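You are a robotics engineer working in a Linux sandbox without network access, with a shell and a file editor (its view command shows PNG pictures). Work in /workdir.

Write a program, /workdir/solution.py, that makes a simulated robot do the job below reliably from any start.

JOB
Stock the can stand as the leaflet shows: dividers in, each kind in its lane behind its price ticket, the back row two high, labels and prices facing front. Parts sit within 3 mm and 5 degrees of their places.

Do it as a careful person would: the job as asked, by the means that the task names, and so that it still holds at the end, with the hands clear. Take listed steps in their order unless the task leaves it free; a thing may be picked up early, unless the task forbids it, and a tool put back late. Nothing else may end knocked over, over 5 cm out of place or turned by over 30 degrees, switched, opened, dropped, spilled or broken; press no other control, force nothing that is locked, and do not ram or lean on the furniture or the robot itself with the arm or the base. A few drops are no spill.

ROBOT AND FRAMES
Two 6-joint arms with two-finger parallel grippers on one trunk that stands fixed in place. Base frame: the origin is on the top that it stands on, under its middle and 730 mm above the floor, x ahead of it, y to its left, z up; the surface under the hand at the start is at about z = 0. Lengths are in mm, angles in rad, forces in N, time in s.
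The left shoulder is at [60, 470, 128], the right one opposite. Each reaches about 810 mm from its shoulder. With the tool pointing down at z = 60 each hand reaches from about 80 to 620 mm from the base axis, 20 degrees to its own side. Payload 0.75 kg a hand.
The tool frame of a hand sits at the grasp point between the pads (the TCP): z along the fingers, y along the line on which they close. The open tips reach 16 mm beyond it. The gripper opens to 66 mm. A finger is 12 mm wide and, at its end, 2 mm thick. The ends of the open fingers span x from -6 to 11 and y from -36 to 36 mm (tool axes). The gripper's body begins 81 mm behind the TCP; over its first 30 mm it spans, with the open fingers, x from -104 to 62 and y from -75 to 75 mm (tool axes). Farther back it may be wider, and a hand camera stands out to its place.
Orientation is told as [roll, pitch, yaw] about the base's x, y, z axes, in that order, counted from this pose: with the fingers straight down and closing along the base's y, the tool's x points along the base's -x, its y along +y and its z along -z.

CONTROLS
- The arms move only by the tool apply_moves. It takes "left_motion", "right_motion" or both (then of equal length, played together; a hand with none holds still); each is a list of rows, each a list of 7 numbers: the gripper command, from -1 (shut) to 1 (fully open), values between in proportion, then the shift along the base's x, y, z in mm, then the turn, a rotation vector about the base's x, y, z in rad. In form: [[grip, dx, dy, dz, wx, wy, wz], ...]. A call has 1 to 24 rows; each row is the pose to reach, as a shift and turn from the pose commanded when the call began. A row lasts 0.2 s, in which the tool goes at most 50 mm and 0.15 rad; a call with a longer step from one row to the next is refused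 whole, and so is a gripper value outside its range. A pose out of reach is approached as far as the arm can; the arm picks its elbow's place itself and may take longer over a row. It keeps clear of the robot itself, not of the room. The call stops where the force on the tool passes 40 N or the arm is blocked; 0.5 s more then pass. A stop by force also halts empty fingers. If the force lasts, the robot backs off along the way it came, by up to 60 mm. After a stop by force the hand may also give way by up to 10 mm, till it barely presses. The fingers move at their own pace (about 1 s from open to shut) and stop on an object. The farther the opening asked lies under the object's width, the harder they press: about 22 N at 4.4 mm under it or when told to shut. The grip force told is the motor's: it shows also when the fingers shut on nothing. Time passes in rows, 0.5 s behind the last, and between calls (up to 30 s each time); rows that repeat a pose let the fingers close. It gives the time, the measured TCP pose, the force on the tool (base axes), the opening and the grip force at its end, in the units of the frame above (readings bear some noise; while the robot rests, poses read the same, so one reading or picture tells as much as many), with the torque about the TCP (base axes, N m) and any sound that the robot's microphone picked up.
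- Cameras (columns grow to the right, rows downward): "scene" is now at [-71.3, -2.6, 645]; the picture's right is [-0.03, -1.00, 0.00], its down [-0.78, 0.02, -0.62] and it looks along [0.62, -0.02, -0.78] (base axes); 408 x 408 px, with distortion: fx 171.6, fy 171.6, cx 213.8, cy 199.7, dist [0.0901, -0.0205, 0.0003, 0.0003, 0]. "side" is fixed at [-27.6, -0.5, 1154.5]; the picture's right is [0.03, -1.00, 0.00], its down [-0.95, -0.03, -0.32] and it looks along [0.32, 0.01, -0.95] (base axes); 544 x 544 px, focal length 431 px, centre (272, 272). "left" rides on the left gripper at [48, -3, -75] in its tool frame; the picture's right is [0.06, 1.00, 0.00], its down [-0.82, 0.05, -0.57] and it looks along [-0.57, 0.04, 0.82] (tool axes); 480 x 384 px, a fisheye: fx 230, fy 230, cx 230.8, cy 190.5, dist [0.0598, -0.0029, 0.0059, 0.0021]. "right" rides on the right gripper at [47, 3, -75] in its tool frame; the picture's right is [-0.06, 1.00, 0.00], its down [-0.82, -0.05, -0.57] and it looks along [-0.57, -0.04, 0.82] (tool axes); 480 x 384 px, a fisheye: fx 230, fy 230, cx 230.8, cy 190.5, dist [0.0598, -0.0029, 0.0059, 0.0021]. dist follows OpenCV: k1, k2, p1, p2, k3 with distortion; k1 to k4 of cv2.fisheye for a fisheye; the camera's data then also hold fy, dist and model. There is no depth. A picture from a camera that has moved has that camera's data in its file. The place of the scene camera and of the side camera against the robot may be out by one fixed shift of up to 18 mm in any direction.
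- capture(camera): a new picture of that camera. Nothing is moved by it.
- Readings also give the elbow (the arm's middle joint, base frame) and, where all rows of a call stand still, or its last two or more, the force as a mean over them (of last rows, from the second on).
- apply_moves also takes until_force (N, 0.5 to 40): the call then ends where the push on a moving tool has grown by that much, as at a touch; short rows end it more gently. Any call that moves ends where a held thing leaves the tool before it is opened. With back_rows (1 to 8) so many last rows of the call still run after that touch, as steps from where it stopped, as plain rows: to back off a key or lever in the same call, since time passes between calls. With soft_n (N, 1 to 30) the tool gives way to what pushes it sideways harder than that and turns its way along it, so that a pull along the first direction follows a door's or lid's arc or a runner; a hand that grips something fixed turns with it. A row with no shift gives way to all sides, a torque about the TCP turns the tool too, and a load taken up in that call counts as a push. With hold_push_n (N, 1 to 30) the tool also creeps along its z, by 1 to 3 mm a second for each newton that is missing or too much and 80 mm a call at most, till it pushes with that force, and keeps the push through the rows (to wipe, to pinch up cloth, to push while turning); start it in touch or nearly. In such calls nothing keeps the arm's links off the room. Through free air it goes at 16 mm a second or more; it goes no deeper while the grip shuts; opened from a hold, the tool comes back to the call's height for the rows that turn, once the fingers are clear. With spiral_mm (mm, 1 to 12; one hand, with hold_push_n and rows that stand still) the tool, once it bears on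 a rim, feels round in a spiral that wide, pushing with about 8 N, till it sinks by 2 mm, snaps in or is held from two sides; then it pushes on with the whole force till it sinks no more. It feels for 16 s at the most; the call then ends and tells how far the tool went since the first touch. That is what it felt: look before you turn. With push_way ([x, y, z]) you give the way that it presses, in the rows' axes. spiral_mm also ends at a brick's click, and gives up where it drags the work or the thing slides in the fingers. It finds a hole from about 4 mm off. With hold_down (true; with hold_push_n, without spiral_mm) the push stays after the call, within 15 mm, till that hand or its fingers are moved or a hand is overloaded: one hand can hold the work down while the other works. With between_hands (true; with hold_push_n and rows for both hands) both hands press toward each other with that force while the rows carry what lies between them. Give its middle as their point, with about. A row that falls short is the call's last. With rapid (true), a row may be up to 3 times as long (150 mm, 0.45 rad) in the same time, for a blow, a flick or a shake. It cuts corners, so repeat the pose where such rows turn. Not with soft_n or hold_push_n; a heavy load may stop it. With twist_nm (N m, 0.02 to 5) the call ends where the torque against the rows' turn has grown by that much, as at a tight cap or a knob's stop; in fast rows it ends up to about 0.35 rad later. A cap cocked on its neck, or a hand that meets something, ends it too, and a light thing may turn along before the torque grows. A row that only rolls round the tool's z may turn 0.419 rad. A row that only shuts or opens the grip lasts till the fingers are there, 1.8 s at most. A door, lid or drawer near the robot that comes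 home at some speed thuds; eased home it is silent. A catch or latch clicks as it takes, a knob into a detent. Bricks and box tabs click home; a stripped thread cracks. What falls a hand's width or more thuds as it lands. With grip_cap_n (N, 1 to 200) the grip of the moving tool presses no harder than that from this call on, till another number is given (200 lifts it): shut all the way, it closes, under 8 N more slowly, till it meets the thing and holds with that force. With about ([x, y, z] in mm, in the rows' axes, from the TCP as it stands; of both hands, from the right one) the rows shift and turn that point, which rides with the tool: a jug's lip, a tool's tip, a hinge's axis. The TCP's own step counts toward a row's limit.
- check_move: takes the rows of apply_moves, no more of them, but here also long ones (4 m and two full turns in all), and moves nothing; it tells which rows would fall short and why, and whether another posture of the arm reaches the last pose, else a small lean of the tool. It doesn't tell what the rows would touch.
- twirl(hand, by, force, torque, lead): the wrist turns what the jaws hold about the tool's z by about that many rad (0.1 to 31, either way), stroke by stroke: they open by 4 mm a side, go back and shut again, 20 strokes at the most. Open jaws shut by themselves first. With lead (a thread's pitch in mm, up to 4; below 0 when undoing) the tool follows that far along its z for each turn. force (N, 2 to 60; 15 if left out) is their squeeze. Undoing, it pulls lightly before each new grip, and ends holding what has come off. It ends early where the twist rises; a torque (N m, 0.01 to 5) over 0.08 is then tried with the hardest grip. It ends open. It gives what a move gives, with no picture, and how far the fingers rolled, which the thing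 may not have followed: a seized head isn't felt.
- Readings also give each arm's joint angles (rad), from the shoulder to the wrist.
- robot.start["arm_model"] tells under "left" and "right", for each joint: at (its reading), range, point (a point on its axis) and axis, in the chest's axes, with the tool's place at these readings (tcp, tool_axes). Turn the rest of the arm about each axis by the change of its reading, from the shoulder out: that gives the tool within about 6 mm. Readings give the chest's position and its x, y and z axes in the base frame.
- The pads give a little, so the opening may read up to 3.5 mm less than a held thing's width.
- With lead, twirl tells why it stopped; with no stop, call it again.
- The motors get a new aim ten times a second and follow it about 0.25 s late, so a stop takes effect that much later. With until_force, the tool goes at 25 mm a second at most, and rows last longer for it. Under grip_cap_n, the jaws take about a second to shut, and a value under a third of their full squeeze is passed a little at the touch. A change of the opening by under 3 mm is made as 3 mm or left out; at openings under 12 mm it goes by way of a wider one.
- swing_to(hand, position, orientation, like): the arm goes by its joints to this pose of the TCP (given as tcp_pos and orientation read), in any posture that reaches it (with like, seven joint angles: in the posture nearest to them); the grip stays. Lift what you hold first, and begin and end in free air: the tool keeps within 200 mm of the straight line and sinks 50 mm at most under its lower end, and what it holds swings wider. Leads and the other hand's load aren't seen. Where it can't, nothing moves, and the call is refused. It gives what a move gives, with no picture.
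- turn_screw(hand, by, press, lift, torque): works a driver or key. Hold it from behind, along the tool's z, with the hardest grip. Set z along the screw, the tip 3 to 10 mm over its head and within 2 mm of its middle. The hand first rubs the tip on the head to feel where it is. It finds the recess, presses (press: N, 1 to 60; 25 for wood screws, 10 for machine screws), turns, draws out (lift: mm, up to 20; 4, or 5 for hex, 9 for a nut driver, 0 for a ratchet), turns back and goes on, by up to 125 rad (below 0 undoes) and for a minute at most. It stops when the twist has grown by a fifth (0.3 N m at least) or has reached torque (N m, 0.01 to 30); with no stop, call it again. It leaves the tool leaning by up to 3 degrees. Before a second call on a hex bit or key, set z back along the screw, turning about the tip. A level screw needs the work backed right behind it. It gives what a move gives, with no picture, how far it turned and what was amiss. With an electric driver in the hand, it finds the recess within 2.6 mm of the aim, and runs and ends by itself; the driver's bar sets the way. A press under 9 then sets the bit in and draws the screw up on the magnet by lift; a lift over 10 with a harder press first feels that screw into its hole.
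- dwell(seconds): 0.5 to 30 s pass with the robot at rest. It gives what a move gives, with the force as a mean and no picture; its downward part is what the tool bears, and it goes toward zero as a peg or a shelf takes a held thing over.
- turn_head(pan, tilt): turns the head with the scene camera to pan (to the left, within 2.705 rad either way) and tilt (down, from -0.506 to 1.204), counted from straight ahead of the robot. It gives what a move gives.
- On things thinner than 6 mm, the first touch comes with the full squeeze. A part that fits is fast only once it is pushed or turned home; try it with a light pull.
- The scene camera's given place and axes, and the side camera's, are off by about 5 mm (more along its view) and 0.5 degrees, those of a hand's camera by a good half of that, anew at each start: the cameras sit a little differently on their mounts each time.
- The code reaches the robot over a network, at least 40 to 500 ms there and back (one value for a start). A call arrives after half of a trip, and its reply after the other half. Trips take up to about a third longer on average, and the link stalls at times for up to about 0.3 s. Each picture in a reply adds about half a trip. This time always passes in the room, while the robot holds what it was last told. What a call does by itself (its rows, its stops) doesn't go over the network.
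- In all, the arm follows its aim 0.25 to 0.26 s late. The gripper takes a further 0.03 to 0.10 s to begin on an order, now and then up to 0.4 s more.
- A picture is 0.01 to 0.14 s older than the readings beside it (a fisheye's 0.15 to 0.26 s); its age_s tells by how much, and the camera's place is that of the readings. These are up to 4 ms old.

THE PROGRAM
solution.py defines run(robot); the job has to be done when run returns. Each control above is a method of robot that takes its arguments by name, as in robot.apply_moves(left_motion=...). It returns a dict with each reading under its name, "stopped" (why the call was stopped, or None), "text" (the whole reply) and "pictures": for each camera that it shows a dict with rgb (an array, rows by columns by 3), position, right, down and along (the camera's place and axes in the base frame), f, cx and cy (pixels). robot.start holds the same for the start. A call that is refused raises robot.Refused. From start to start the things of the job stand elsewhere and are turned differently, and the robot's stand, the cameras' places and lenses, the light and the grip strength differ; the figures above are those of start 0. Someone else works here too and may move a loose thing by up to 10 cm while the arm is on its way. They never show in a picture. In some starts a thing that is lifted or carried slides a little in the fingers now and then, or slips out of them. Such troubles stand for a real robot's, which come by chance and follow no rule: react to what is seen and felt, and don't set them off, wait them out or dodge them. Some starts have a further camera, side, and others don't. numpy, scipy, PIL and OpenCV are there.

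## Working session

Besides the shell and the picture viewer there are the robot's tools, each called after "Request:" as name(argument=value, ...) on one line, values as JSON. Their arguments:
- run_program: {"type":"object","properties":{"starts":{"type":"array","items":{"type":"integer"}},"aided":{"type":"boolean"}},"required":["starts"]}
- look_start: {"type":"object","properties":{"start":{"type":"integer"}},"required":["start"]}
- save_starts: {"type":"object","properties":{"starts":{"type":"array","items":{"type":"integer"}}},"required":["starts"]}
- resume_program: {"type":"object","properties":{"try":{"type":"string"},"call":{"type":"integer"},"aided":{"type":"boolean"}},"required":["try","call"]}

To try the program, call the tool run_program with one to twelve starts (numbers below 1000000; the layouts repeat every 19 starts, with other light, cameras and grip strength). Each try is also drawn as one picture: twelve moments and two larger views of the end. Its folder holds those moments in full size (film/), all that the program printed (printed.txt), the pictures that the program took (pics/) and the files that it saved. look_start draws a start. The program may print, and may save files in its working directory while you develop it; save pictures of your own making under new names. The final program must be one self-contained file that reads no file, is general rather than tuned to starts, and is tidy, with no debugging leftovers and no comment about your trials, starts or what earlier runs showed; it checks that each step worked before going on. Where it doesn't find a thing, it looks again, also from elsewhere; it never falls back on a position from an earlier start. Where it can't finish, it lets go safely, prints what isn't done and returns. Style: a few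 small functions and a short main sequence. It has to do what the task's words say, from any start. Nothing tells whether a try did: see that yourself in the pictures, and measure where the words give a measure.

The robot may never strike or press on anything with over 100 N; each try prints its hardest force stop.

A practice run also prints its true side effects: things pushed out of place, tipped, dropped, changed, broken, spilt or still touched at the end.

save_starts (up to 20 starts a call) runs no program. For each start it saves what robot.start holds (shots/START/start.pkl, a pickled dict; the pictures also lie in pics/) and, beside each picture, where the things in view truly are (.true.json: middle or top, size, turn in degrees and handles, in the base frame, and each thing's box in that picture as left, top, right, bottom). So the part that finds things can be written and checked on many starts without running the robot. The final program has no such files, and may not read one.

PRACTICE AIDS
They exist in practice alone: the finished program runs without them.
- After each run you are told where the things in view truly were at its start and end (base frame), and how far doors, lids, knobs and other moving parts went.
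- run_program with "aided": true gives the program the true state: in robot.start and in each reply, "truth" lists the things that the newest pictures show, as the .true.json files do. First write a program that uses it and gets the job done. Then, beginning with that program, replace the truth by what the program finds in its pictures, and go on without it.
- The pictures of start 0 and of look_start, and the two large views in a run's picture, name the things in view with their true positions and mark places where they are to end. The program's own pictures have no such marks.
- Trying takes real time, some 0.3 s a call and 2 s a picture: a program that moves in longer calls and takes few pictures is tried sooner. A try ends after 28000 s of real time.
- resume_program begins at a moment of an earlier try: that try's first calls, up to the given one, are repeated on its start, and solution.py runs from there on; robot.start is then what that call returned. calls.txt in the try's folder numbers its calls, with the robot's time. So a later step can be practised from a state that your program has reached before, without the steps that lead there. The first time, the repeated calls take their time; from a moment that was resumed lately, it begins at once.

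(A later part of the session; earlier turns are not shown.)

```bash
cd /workdir && cat src/35_finding.py src/36_inks.py src/37_labels.py src/40_arm.py
```

```text
# ---------------------------------------------------------------- finding the parts

HUES = {"red": (-14, 14, 0.4), "yellow": (39, 64, 0.55), "green": (78, 140, 0.36), "blue": (198, 240, 0.25)}


def tinted(view, colour):
    """Which pixels of the picture have this colour."""
    hue, saturation, value = view.hsv
    if colour == "white":
        return (saturation < 0.2) & (value > 0.2)
    low, high, least = HUES[colour]
    return ((hue - low) % 360 < high - low) & (saturation > least) & (value > 0.07)


def tint_counts(view, shape, colour, T, but=None):
    """At how many of its visible points a thing at T shows this colour, and how many are visible."""
    points = shape.skin(view.eye(T))
    u, v = view.pixels(T, points[view.shows(T, points, but)]).round().astype(int).T
    return np.array([tinted(view, colour)[v, u].sum(), len(u)])


def coloured_cells(views, shape, colour, rest):
    """The cells of the table over which the pictures agree in showing this colour."""
    hearts = np.mgrid[-260:380:6, -640:560:6, 0:1].reshape(3, -1).T + (0, 0, carry(rest, shape.heart)[2])
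    hearts, yes, no = hearts[BOUNDS.distance(hearts) > 15], 0, 0
    for view in views:
        off = cv2.distanceTransform(np.uint8(~tinted(view, colour)), cv2.DIST_L2, 3)
        distance = np.linalg.norm(hearts - view.pose[:3, 3], axis=1)
        seen = view.shows(np.eye(4), hearts) & (distance < 480)
        near = sample(off, view.pixels(np.eye(4), hearts)[None])[0] * distance / view.focal[0] < shape.girth
        yes, no = yes + (seen & near), no + (seen & ~near)
    return np.unique((hearts[(yes >= 2) & (3 * no <= yes), :2] / 30).round(), axis=0) * 30


def rough_poses(views, shape, colour, rest, yaws):
    """Poses, best first, at which a thing that rests like this meets the edges of the pictures."""
    turns = [0.0] if len(yaws) == 1 else np.arange(-6, 7, 3) * DEG
    steps = np.array([(x, y, 0, 0, 0, w) for x in range(-15, 16, 3) for y in range(-15, 16, 3) for w in turns])
    found = []
    for cell, yaw in itertools.product(coloured_cells(views, shape, colour, rest), yaws):
        T = flat(*cell, 0, yaw) @ pose(-carry(rest, shape.heart) * (1, 1, 0)) @ rest
        own = (steps.reshape(-1, 3) @ T[:3, :3]).reshape(-1, 6)
        scores = np.mean([edge_scores(view, shape, T, own, None, 2.0) for view in nearest(views, T, 3)], 0)
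        found.append((scores.max(), moved(T, steps[scores.argmax()])))
    return [T for score, T in sorted(found, key=lambda one: -one[0]) if score > 0.015]


def nearest(views, T, count):
    """The pictures taken nearest to a place from the robot's side of it."""
    return sorted(views, key=lambda view: np.linalg.norm(view.pose[:2, 3] + (110, 0) - T[:2, 3]))[:count]


def judge(views, shape, colour, T):
    """Fits a thing near T in the pictures: its pose, and how well outline and colour bear it out."""
    upright = pose(turn=six(inv(T))[3:])
    spread = doubt((2.5, 2.5, 1.0), (0.5, 0.5, 0.1 if shape is CAN else 2.5), upright)
    fits = [locate(view, shape, T, spread) for view in views]
    firmness = sum(fit.firmness for fit in fits) + np.linalg.inv(spread)
    step = np.linalg.solve(firmness, sum(fit.firmness @ six(inv(T) @ fit.pose) for fit in fits))
    T = T @ pose(step[:3], step[3:])
    fits = [locate(view, shape, T, spread / 25) for view in views]
    support = sum(fit.support * fit.amount for fit in fits) / (sum(fit.amount for fit in fits) + 10)
    hits, count = sum(tint_counts(view, shape, colour, T) for view in views)
    return support * min(1.0, hits / (count + 5) / 0.6), T


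class Part:
    def __init__(self, shape, colour, T):
        self.shape, self.colour, self.pose, self.placed = shape, colour, T, False

    def __str__(self):
        return f"{self.colour} {self.shape.name}"


def overlaps(views, shape, T):
    """Whether a thing at T would lie within something that the pictures are known to show."""
    points = carry(T, shape.shell * 0.8 + 0.2 * np.array(shape.heart))
    return any(other.distance(carry(inv(P), points)).min() < (0 if other is STAND else 5) for _, other, P, _ in views[0].around)


def find_parts(views, wanted, rests, hints):
    """Up to so many parts of each shape and colour; the surest come first and hide what is behind them."""
    hints = hints + [(shape, colour, T) for (shape, colour), count in wanted.items() if count
                     for rest, yaws in rests(shape) for T in spaced(rough_poses(views, shape, colour, rest, yaws), 8 + 5 * count)]
    parts, wanted = [], dict(wanted)
    for least in 0.5, 0.42, 0.36:
        hints = [hint for hint in hints if wanted[hint[:2]] and not overlaps(views, hint[0], hint[2])]
        judged = [(*judge(nearest(views, T, 4), shape, colour, T), shape, colour) for shape, colour, T in hints]
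        for score, T, shape, colour in sorted(judged, key=lambda one: -one[0]):
            if score > least and wanted[shape, colour] and not overlaps(views, shape, T):
                parts.append(Part(shape, colour, T))
                parts[-1].score = score
                wanted[shape, colour] -= 1
                for view in views:
                    view.around = view.around + [(parts[-1], shape, T, 1.0)]
    return parts


def spaced(poses, count):
    """The first poses of a list that lie apart from each other."""
    kept = []
    for T in poses:
        if len(kept) < count and all(np.linalg.norm(T[:3, 3] - U[:3, 3]) > 9 for U in kept):
            kept.append(T)
    return kept


def standing(shape):
    """How a part stands in its tray or rack: its pose over the origin, and the turns to try."""
    return [(flat(0, 0, 4), [0.0])] if shape is CAN else [(flat(0, 0, 7), np.arange(-45, 46, 15) * DEG)]

LABELS = {
    "red": (
        "111111111111111111111111111111111111111112247887677776566667777777777779877752111221111111111111111111111111122111111112",
        "001245666666666678888841111111111111111112343343334333333333332344454455555566422221122211123434433333333333111111111111",
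        "111245555556676777666631111111111111111111111111111111111111111111111112111111111110000000002554433322211111111111111111",
    ),
    "yellow": (
        "433333333333333223332333333333333333333344443223333333333333333333333333332334333333333333333333344444444567777777865544",
        "223455566667777778999974333333333333333333321122111110001220011111111111220123333333333333332222222222211111111111111122",
        "122356674333488887776653333333233322222112245666666666554445555555666655556665555555545544456775333224434555566777543221",
    ),
    "green": (
        "111111111011111111111111000111111111111111114677666665556665555555665555555532222222222222222221111111110000000000101111",
        "001367777511111111111111111111111111111111355545555555545443234444433443343332100000000000012221111111222333333332111111",
        "001258831111111111111111111111111232322222222211122233333332222332211111111000000000000000013554333223333443454698200000",
    ),
    "blue": (
        "211111111111111111111111111011111101111111112465467577669878876788778888789974222222222222211111111111111111111222222222",
        "112467777776663111111111111111111111111112455455566655666657776556566666555565322211222222224444445544444433333222211111",
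        "111257666556631111111111111110001111111223343444444444444333322210011111111122222222222222225897667777666654344554211111",
    ),
}


# ---------------------------------------------------------------- reading which way a can's label faces

BANDS = (68, 77), (46, 55), (22, 34)
BLANK_BAND = 60, 64


def label_bands(view, T, but):
    """Brightness against the blank label, and its weight, by band and by degree around a can's front."""
    outward = -np.stack([np.cos(TURNS), np.sin(TURNS), 0 * TURNS], 1)
    levels, weights = [], []
    for low, high in BANDS + (BLANK_BAND,):
        points = outward * LABEL_RADIUS + np.linspace(low, high, 7)[:, None, None] * (0, 0, 1)
        sight = view.eye(T) - points[3]
        distance = np.linalg.norm(sight, axis=1)
        facing = np.maximum((sight * outward).sum(1) / distance - 0.2, 0)
        seen = view.shows(T, points[[0, -1]].reshape(-1, 3), but).reshape(2, -1).all(0)
        levels.append(sample(view.tones[..., 0], view.pixels(T, points)).mean(0))
        weights.append(seen * facing * (150 / distance) ** 2)
    return np.array(levels[:-1]) - levels[-1], np.array(weights[:-1]) * (weights[-1] > 0)


def label_turn(views, colour, T, but):
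    """By how much a can is turned beyond its pose T, and how well its label then matches."""
    ink = np.array([np.interp(TURNS, TURNS[::3], list(map(int, row)), period=2 * np.pi) for row in LABELS[colour]])
    turned = np.array([np.roll(ink, shift, 1) for shift in range(-180, 180)])
    both = seen = known = 1e-9
    for view in views:
        level, weight = label_bands(view, T, but)
        share = weight / (weight.sum(1, keepdims=True) + 1e-9)
        level = level - (level * share).sum(1, keepdims=True)
        model = turned - (turned * share).sum(2, keepdims=True)
        both, seen = both + (weight * level * model).sum((1, 2)), seen + (weight * (level ** 2 + 0.0002)).sum()
        known = known + (weight * (model ** 2 + 0.05)).sum((1, 2))
    match = both / np.sqrt(seen * known)
    return TURNS[match.argmax()], match.max()

# ---------------------------------------------------------------- the arms

JOINTS = [0, 1, 3, 4, 5, 6]
FINGERTIPS = pose((3.4, 0, 15))
OPEN, SHUT, WRIST, STRETCH = 66.0, 0.0, 200.0, 601.0


class Trouble(Exception):
    """A step did not work."""


class Lost(Trouble):
    """A part has left the hand."""


class Arm:
    """One arm. Its readings are corrected by offsets that the pictures of the stand teach."""

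    def __init__(self, robot, name, state, own):
        self.robot, self.name, self.state, self.own = robot, name, state, own
        model = robot.start["arm_model"][name]
        chest = frame(robot.start["chest position"], robot.start["chest axes"])
        self.q = self.zero = np.array(model["at"])[JOINTS]
        self.limits = np.array(model["range"])[JOINTS].T
        self.points = carry(chest, np.array(model["point"])[JOINTS])
        axes = np.array(model["axis"])[JOINTS] @ chest[:3, :3].T
        self.axes = axes / np.linalg.norm(axes, axis=1, keepdims=True)
        self.tool = chest @ frame(model["tcp"], model["tool_axes"])
        self.side = 1 if name == "left" else -1
        self.slack, self.bias = 0.1, np.eye(4)
        self.grip, self.held, self.hold, self.parked = OPEN, None, None, False
        self.told_mount = inv(self.read(robot.start)) @ View(robot.start["pictures"][name]).told
        self.aim = self.q + self.trail(self.q)[0]
        self.mount = inv(FINGERTIPS) @ self.told_mount

    def chain(self, q):
        """The TCP's pose in the base frame at these joint angles, and its Jacobian."""
        T, points, axes = np.eye(4), [], []
        for point, axis, turn in zip(self.points, self.axes, q - self.zero):
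            points.append(carry(T, point))
            axes.append(T[:3, :3] @ axis)
            joint = pose(point, axis * turn)
            joint[:3, 3] -= joint[:3, :3] @ point
            T = T @ joint
        T = T @ self.tool
        return T, np.vstack([np.cross(axes, T[:3, 3] - points).T, np.transpose(axes)])

    def solve(self, T, q):
        """The joint angles near q that bring the TCP nearest to a pose in the base frame."""
        scale = np.array([1, 1, 1, 200, 200, 200])
        for _ in range(30):
            now, jacobian = self.chain(q)
            miss, jacobian = gap(now, T) * scale, jacobian * scale[:, None]
            if np.abs(miss).max() < 0.02:
                break
            step = np.linalg.solve(jacobian.T @ jacobian + 25 * np.eye(6), jacobian.T @ miss)
            q = np.clip(q + step * min(1, 0.4 / np.abs(step).max()), *self.limits)
            q[2] = max(q[2], 0.22)
        return q

    def read(self, reply):
        turn = Rotation.from_euler("xyz", reply[self.name + "_orientation"]).as_rotvec()
        T = pose(reply[self.name + "_tcp_pos"], turn) @ DOWN
        self.q = self.solve(T, np.array(reply[self.name + "_joint angles"])[JOINTS])
        self.opening = round(reply[self.name + "_opening"], 1)
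        return T

    def offsets(self, state):
        """The base's pose, the joints' offsets and the fingertips' pose on the TCP."""
        own = state[self.own]
        return flat(state[0], state[1], 0, state[2]), own[:6], FINGERTIPS @ pose(own[6:9], own[9:])

    def modelled(self, state):
        base, joints, tips = self.offsets(state)
        return base @ self.chain(self.q + joints)[0] @ tips

    @property
    def tips(self):
        """The fingertips' true pose."""
        return self.modelled(self.state) @ self.bias

    @property
    def shoulder(self):
        return carry(self.offsets(self.state)[0], self.points[1])

    def wrist(self, tips):
        """The line from the shoulder to the wrist when the fingertips are at this pose."""
        return carry(tips, (0, 0, -WRIST - FINGERTIPS[2, 3])) - self.shoulder

    def joints_along(self, path):
        """The joint readings at which the fingertips are at each pose of a path, short of a straight elbow."""
        base, joints, tips = self.offsets(self.state)
        goals = [self.q]
        for T in path:
            wrist = self.wrist(T)
            T = moved(T, wrist * min(0.0, STRETCH / np.linalg.norm(wrist) - 1))
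            goals.append(self.solve(inv(base) @ T @ inv(tips @ self.bias), goals[-1] + joints) - joints)
        return goals[1:]

    def trail(self, q):
        """How far each joint trails its aim because of the arm's weight, and because of friction."""
        _, upper, lower, twist, wrist, _ = -self.chain(q)[1][2] / 500
        load = bool(self.held and self.held.shape is CAN)
        shoulder = 13.4 * lower + 18.7 * wrist - (31.5 + 3.1 * load) * upper - 3
        weight = 0, shoulder, -(8.6 + 4.3 * load) * lower - 4 * wrist, 12.3 * twist, 9.8 * wrist, 0
        friction = 2.7, max(6, 12 + (16.9 + 2.4 * load) * upper - 13.9 * lower), 7.7, 3.6, 4.5, 3.5
        return np.array([weight, friction]) / 1000

    def drive(self, goals, free=True):
        """Takes the joints through their goals; what they miss by corrects later moves, if the hand is 'free'."""
        q, lead, aims = self.q, self.aim - self.q - self.trail(self.q)[0], []
        for goal in goals:
            weight, friction = self.trail(goal)
            share = np.clip((np.abs(goal - q) - 0.0003) / (0.2 * friction), 0, 1)
            q, lead = goal, lead + share * (np.sign(goal - q) * friction - lead)
            aims.append(q + weight + lead)
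        self.command(aims)
        if free:
            self.aim = self.aim + 0.6 * np.clip(self.q - q, -self.slack, self.slack)
            self.slack = max(0.008, 0.7 * self.slack)

    def command(self, aims, rest=1):
        """Plays joint aims as rows."""
        poses = [self.chain(self.aim)[0]]
        for aim in aims:
            poses += between(poses[-1], self.chain(aim)[0], 48.0)
        poses += poses[-1:] * rest
        self.aim = aims[-1]
        for first in range(0, len(poses) - 1, 24):
            self.play([gap(poses[first], T) for T in poses[first + 1:first + 25]])

    def play(self, steps, **options):
        rows = [[self.grip / 33 - 1, *map(float, step)] for step in steps]
        reply = self.robot.apply_moves(**{self.name + "_motion": rows}, **options)
        self.read(reply)
        stopped = reply["stopped"] or ""
        if stopped:
            self.aim, self.slack = self.q + self.trail(self.q)[0], 0.1
        if self.held and (self.opening < 1.0 or "left the tool" in stopped):
            raise Lost(f"the {self.held} has left the {self.name} hand")
        if stopped:
            raise Trouble(f"the {self.name} arm was {stopped}")

    def glide(self, *goals, pace=30.0, free=True):
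        """Moves the fingertips through poses along straight lines, and slows down toward the last."""
        path = [self.tips]
        for goal in goals:
            path += between(path[-1], goal, pace)
        path.insert(-1, moved(path[-2], 0.7 * gap(path[-2], path[-1])))
        self.drive(self.joints_along(path[1:]), free)

    def dip(self, depth, free=True):
        """Lowers the hand a little with the shoulder alone, so that it does not slide on what it meets."""
        self.drive([self.q + (0, -depth / self.chain(self.q)[1][2, 1], 0, 0, 0, 0)], free)

    def fine_step(self, point, shift, turn=0.0, depth=0.0):
        """The joint step that shifts and turns a frame of the hand with the wrist, and lowers it with the shoulder."""
        base, joints, _ = self.offsets(self.state)
        tcp, jacobian = self.chain(self.q + joints)
        flow, axes = jacobian[:3].T @ base[:3, :3].T, jacobian[3:].T @ base[:3, :3].T
        flow = flow + np.cross(axes, (self.tips @ point - base @ tcp)[:3, 3])
        level, shoulder = np.vstack([flow[:, :2].T, axes[:, 2]]), -depth / flow[1, 2]
        return np.array([0, shoulder, 0, *np.linalg.solve(level[:, 3:], [*shift, turn] - shoulder * level[:, 1])])

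    def nudge(self, shift, turn, point):
        self.drive([self.q + self.fine_step(point, shift, turn)])

    def feel(self, shift, sway, depth):
        """Shifts and lowers the part in the hand, and meanwhile takes it slowly along a swaying path."""
        shares = np.minimum(1, np.arange(1, len(sway) + 1) / 9)
        steps = [self.fine_step(self.hold, share * shift + aside, depth=share * depth) for share, aside in zip(shares, sway)]
        self.drive([self.q + step for step in steps], free=False)

    def settle(self, goal, within, point=np.eye(4)):
        """Corrects until the frame 'point' of the hand is about that near (mm) to the goal, seen from above."""
        far = 0
        for _ in range(7):
            miss = gap(self.tips @ point, goal)
            far += np.linalg.norm(miss[:3]) > 7
            if far > 3:
                raise Trouble(f"the {self.name} hand does not get to where it is sent")
            if np.hypot(*miss[:2]) > 4.5 or abs(miss[2]) > 10 or np.hypot(*miss[3:5]) > 1.8 * DEG:
                self.glide(goal @ inv(point), pace=12.0)
            elif abs(miss[2]) > 3.5:
                self.dip(-0.8 * miss[2])
            elif np.hypot(*miss[:2]) > within or abs(miss[5]) > within * DEG:
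                self.nudge(0.85 * miss[:2], miss[5], point)
            else:
                return

    def set_grip(self, opening):
        if opening != self.grip:
            self.grip = opening
            self.command([self.aim], rest=2 + int(abs(opening - self.opening) / 13))
```

```bash
cd /workdir && cat src/50_scene.py src/60_planning.py src/80_job.py
```

```text
# ---------------------------------------------------------------- what is known of the scene

class Scene:
    """The robot, its calibration against the stand, and the parts as last seen."""

    def __init__(self, robot):
        self.robot, self.parts, self.missing = robot, [], []
        self.state = np.zeros(27)
        one_arm = [0.5 * DEG] * 3 + [3 * DEG, 2 * DEG, 3 * DEG] + [1.2] * 3 + [0.3 * DEG] * 3
        self.spread = np.diag(np.array([14, 14, 1.5 * DEG] + one_arm * 2) ** 2)
        self.left = Arm(robot, "left", self.state, slice(3, 15))
        self.right = Arm(robot, "right", self.state, slice(15, 27))
        self.arms = self.left, self.right

    def capture(self, camera):
        view = View(self.robot.capture(camera=camera)["pictures"][camera])
        view.around = [(STAND, STAND, np.eye(4), 0.5)]
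        view.around += [(part, part.shape, part.pose, 1.0) for part in self.resting()]
        for arm in self.arms:
            if arm.held and arm.name != camera:
                view.around += [(arm, finger_shape(arm.opening), arm.tips, 2.0), (arm, BODY, arm.tips, 0.0)]
                view.around.append((arm.held, arm.held.shape, arm.tips @ arm.hold, 2.0))
        return view

    def other(self, arm):
        return self.right if arm is self.left else self.left

    def forget(self, part):
        self.parts.remove(part)
        self.missing.append(part)

    def resting(self):
        return [part for part in self.parts if part is not self.left.held and part is not self.right.held]

    def clearance(self, points, but=None):
        """How far these points stay from the table and from all that stands on it."""
        least = points[:, 2].min()
        things = [(STAND, np.eye(4)), (BOUNDS, np.eye(4))]
        for shape, T in things + [(part.shape, part.pose) for part in self.resting() if part is not but]:
            near = ((points - carry(T, shape.middle)) ** 2).sum(1) < (shape.radius + 20) ** 2
            if near.any():
                least = min(least, shape.distance(carry(inv(T), points[near])).min())
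        return least

    def look(self, arm, draws=0):
        """A picture from a hand; what it shows of the stand corrects the arm's calibration."""
        view = self.capture(arm.name)
        arm.q = arm.solve(view.told @ inv(arm.told_mount), arm.q)
        view.pose = arm.modelled(self.state) @ arm.mount
        view.in_hand = [(arm, finger_shape(arm.opening), inv(arm.mount), 1.5)]
        if arm.held:
            view.in_hand.append((arm.held, arm.held.shape, inv(arm.mount) @ arm.hold, 2.0))
        self.calibrate(arm, view, draws)
        arm.bias = inv(arm.modelled(self.state)) @ view.pose @ inv(arm.mount)
        return view

    def calibrate(self, arm, view, draws):
        """One step of a Kalman filter: the stand's pose in the picture against the expected one."""
        back, steps = inv(arm.modelled(self.state)), 0.01 * np.sqrt(np.diag(self.spread))
        slope = np.stack([-six(arm.modelled(self.state + step) @ back) / step.sum() for step in np.diag(steps)], 1)
        spread = slope @ self.spread @ slope.T + doubt(0.7, 0.2, view.pose)
        view.fit = fit = locate(view, STAND, np.eye(4), spread, STAND, draws)
        view.sure = fit.amount > 40 and fit.support > 0.42 and oddness(np.eye(4), fit.pose, spread) < 60
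        if view.sure:
            gain = self.spread @ slope.T
            self.state += gain @ np.linalg.solve(spread, six(fit.pose))
            self.spread -= gain @ np.linalg.solve(spread + np.linalg.inv(fit.firmness + 1e-6 * np.eye(6)), gain.T)
            view.pose = inv(fit.pose) @ view.pose


def find_stand(scene):
    """Finds the stand in the head camera's picture, and so the robot's place in the stand's frame."""
    for pan, tilt in (0, 0.95), (0.3, 0.8), (-0.3, 0.8):
        scene.robot.turn_head(pan=pan, tilt=tilt)
        view = scene.capture("scene")
        grid = np.array([(x, y, 0, 0, 0, 0) for x in range(-120, 121, 5) for y in range(-120, 121, 5)], float)
        starts = []
        for y, yaw in itertools.product((-120, 120), np.arange(-24, 25, 4) * DEG):
            scores = edge_scores(view, STAND, flat(320, y, 0, yaw), grid, STAND, 1.0)
            starts.append((scores.max(), flat(320, y, 0, yaw) @ pose(grid[scores.argmax(), :3])))
        starts = [T for _, T in sorted(starts, key=lambda start: -start[0])[:6]]
        fits = [locate(view, STAND, T, doubt(8, (0.6, 0.6, 4)), STAND) for T in starts]
        fit = max(fits, key=lambda fit: fit.support)
        if fit.support > 0.4:
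            base = inv(flat(*fit.pose[:2, 3], 0, yaw_of(fit.pose)))
            scene.state[:3] = *base[:2, 3], yaw_of(base)
            scene.head = inv(fit.pose)
            return
    raise Trouble("the stand was not found")


def calibrate_arm(scene, arm):
    """Learns the camera's mount from the fingers, and the joints' offsets from views of the stand."""
    sure, side = 0, arm.side
    for x, y, z, heading, tilt in (0, 130, 190, 35, 5), (10, 150, 170, 85, 10), (-10, 70, 160, 5, 20), (-40, 150, 230, 50, 0):
        travel(scene, arm, hand_pose((x, side * y, z), -side * heading * DEG, tilt * DEG))
        if not sure:
            view = scene.capture(arm.name)
            view.pose, view.around = arm.mount, []
            fit = locate(view, finger_shape(arm.opening), np.eye(4), doubt(3.5, 0.3, arm.mount), draws=1500)
            if fit.support < 0.6:
                continue
            arm.mount = inv(fit.pose) @ arm.mount
        sure += scene.look(arm, draws=6000).sure
        if sure == 3:
            return
    raise Trouble(f"the {arm.name} hand's camera did not make out the stand")


# ---------------------------------------------------------------- planning

class Handling:
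    """How a kind of part is held, looked at and carried."""

    def __init__(self, spot, headings, tilts, width, opening, peek, cruise):
        self.grasps = [(hand_pose(spot, heading * DEG, tilt * DEG), tilt / 25 + max(0, abs(heading) - 60) / 60)
                       for heading in headings for tilt in tilts]
        self.width, self.opening, self.peek, self.cruise = width, opening, peek, cruise


HANDLING = {
    DIVIDER: Handling((9, 0, 64), [0], (20, 30, 40, 50), width=6, opening=18, peek=(60, 45, 55), cruise=70),
    TICKET: Handling((0, 0, 20), (-90, 90), (0, 10, 20), width=3, opening=20, peek=(15, 40, 45), cruise=65),
    CAN: Handling((0, 0, 63), range(-165, 181, 15), (0, 10, 20, 28, 35), width=53, opening=62, peek=(60, 0, 47), cruise=112),
}


def strain(arm, tips):
    """How awkward a pose is for the arm; infinite where it cannot take it."""
    wrist = arm.wrist(tips)
    roll = abs(wrap(heading_of(tips) - np.arctan2(wrist[1], wrist[0])))
    if np.linalg.norm(wrist) > 599 or np.hypot(*wrist[:2]) < 105 or roll > 145 * DEG:
        return np.inf
    return (max(0, np.linalg.norm(wrist) - 530) / 35) ** 2 + max(0, 160 - np.hypot(*wrist[:2])) / 30 + roll ** 2 / 6


def grasp_costs(scene, arm, part, T):
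    """The cost of each grasp of a part that rests at T."""
    handling, costs = HANDLING[part.shape], []
    for grasp, _ in handling.grasps:
        tips = T @ grasp
        cost = max(strain(arm, tips), strain(arm, raised(tips, max(15, handling.cruise - T[2, 3]))))
        if cost < np.inf:
            room = scene.clearance(carry(tips, hand_points(handling.opening)), part)
            cost += np.inf if room < 1.5 else max(0, 10 - room) ** 2 / 12
        costs.append(cost)
    return np.array(costs)


def stopovers(scene, part):
    """Free places where a part can be put down for a new grip or for the other hand."""
    if part.shape is CAN:
        places = [flat(x, y, 0, yaw * DEG) for x, y in ((-75, 0), (-75, 80), (-75, -80)) for yaw in range(-90, 91, 30)]
    else:
        places = [place for shape, _, place in layout() if shape is part.shape]
    others = [other for other in scene.parts if other is not part]
    room = 75 if part.shape is CAN else 20
    return [T for T in places if all(np.linalg.norm((other.pose - T)[:2, 3]) > room for other in others)]


def plan(scene, parts, goal):
    """The first leg of the easiest way to bring one of the parts to the goal: part, arm, grasp and target."""
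    own = np.array([cost for _, cost in HANDLING[parts[0].shape].grasps])
    taking = {(part, arm): own + grasp_costs(scene, arm, part, part.pose) for part in parts for arm in scene.arms}
    giving = {arm: grasp_costs(scene, arm, parts[0], goal) for arm in scene.arms}
    legs = [(costs + giving[arm], part, arm, goal) for (part, arm), costs in taking.items()]
    if min(leg[0].min() for leg in legs) > 7:
        for stop in stopovers(scene, parts[0]):
            there = {arm: grasp_costs(scene, arm, parts[0], stop) for arm in scene.arms}
            onward = 3 + min((own + there[arm] + giving[arm]).min() for arm in scene.arms)
            legs += [(costs + there[arm] + onward, part, arm, stop) for (part, arm), costs in taking.items()]
    costs, part, arm, target = min(legs, key=lambda leg: leg[0].min())
    if costs.min() == np.inf:
        raise Trouble(f"no hand can bring a {part} to its place")
    return part, arm, HANDLING[part.shape].grasps[costs.argmin()][0], target


def passable(scene, arm, corners):
    """Whether the hand and its load keep clear on a way, the more so the farther from its ends."""
    points = hand_points(OPEN if arm.grip == OPEN else arm.opening)
    if arm.held:
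        points = np.concatenate([points, carry(arm.hold, arm.held.shape.shell)])
    for T in [T for A, B in itertools.pairwise(corners) for T in between(A, B, 15.0)]:
        out = min(np.linalg.norm((T - end)[:2, 3]) for end in (corners[0], corners[-1]))
        low = carry(raised(T, -min(10, 0.3 * out)), points)
        if scene.clearance(low) < min(12, 2 + 0.15 * out) or low[:, 2].min() < min(45, out):
            return False
        if np.linalg.norm(arm.wrist(T)) > STRETCH + 8:
            return False
    return True


def route(scene, arm, goal):
    """Moves the hand to a pose by the lowest way that is clear."""
    arm.parked, start = False, arm.tips
    for height in min(start[2, 3], goal[2, 3]) + np.arange(0, 260, 12):
        corners = [raised(T, max(0, height - T[2, 3])) for T in (start, goal)]
        if abs(wrap(heading_of(goal) - heading_of(start))) > 90 * DEG or abs(heading_of(goal) - heading_of(start)) > np.pi:
            middle = (corners[0] + corners[1])[:3, 3] / 2
            outward = middle - arm.shoulder
            ahead = np.arctan2(outward[1], outward[0])
            heading = ahead + (wrap(heading_of(start) - ahead) + wrap(heading_of(goal) - ahead)) / 2
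            corners.insert(1, moved(corners[0], (*(middle - corners[0][:3, 3]), 0, 0, wrap(heading - heading_of(start)))))
        if passable(scene, arm, corners):
            ways = [T for T, before in zip(corners + [goal], [start] + corners) if not np.allclose(T, before)]
            return arm.glide(*ways or [goal])
    raise Trouble(f"the {arm.name} hand has no clear way")


def park(scene, arm):
    """Takes a hand up and back to its own side."""
    if not arm.parked:
        x, y, _ = arm.shoulder
        route(scene, arm, hand_pose((x + 190, y - arm.side * 110, 260), -arm.side * 20 * DEG, 0))
        arm.parked = True


def travel(scene, arm, goal):
    park(scene, scene.other(arm))
    route(scene, arm, goal)


# ---------------------------------------------------------------- the job

def layout():
    """Shape, colour and place of each part, in the leaflet's order."""
    lanes = [(colour, (1.5 - lane) * PITCH) for lane, colour in enumerate(("blue", "yellow", "red", "green"))]
    front, back = (LIP_BACK + RAIL_FRONT) / 2, (RAIL_BACK + WALL_FRONT) / 2
    places = [(DIVIDER, "white", flat((LIP_BACK + WALL_FRONT) / 2, y, 8)) for y in (-PITCH, 0, PITCH)]
    places += [(TICKET, colour, flat(TICKET_SLOT, y, 13.3)) for colour, y in lanes]
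    for x, z in (back, BACK_FLOOR), (front, FRONT_FLOOR), (back, BACK_FLOOR + CAN_HEIGHT):
        places += [(CAN, colour, flat(x, y, z)) for colour, y in lanes]
    return places


def is_at(part, place):
    miss = gap(part.pose, place)
    return np.hypot(*miss[:2]) < 2.0 and miss[2] > -2.5 and np.linalg.norm(miss[3:]) < 3.2 * DEG


def loose(scene, shape, colour):
    return [part for part in scene.parts if (part.shape, part.colour, part.placed) == (shape, colour, False)]


def bring(scene, parts, place):
    """Brings one of the parts to the place, by way of a stopover where that is needed, and sees that it is there."""
    for _ in range(5):
        part, arm, grasp, target = plan(scene, parts, place)
        known = part.pose
        inspect(scene, arm, part, grasp)
        if abs(wrap(yaw_of(part.pose) - yaw_of(known))) < 8 * DEG:
            take(scene, arm, part, grasp)
            put(scene, arm, target)
            inspect(scene, arm, part, grasp)
            parts, part.placed = [part], is_at(part, place)
            if part.placed:
                return
    raise Trouble(f"the {part} is not in its place")


def withdraw(scene):
    """Frees both hands after a mishap and takes them up."""
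    for arm in scene.arms:
        if arm.held:
            scene.forget(arm.held)
            arm.held = None
        if not arm.parked:
            arm.set_grip(max(arm.grip, min(OPEN, arm.opening + 10)))
            arm.glide(raised(arm.tips, np.clip(170 - arm.tips[2, 3], 10, 70)), pace=12.0)


def stock(scene, shape, colour, place):
    for height in 170, 220, 150, None:
        try:
            if not loose(scene, shape, colour):
                raise Trouble(f"no {colour} {shape.name} was found")
            return bring(scene, loose(scene, shape, colour), place)
        except Trouble as trouble:
            print(trouble)
            withdraw(scene)
            if not height:
                raise
            survey(scene, scene.arms, height)
```

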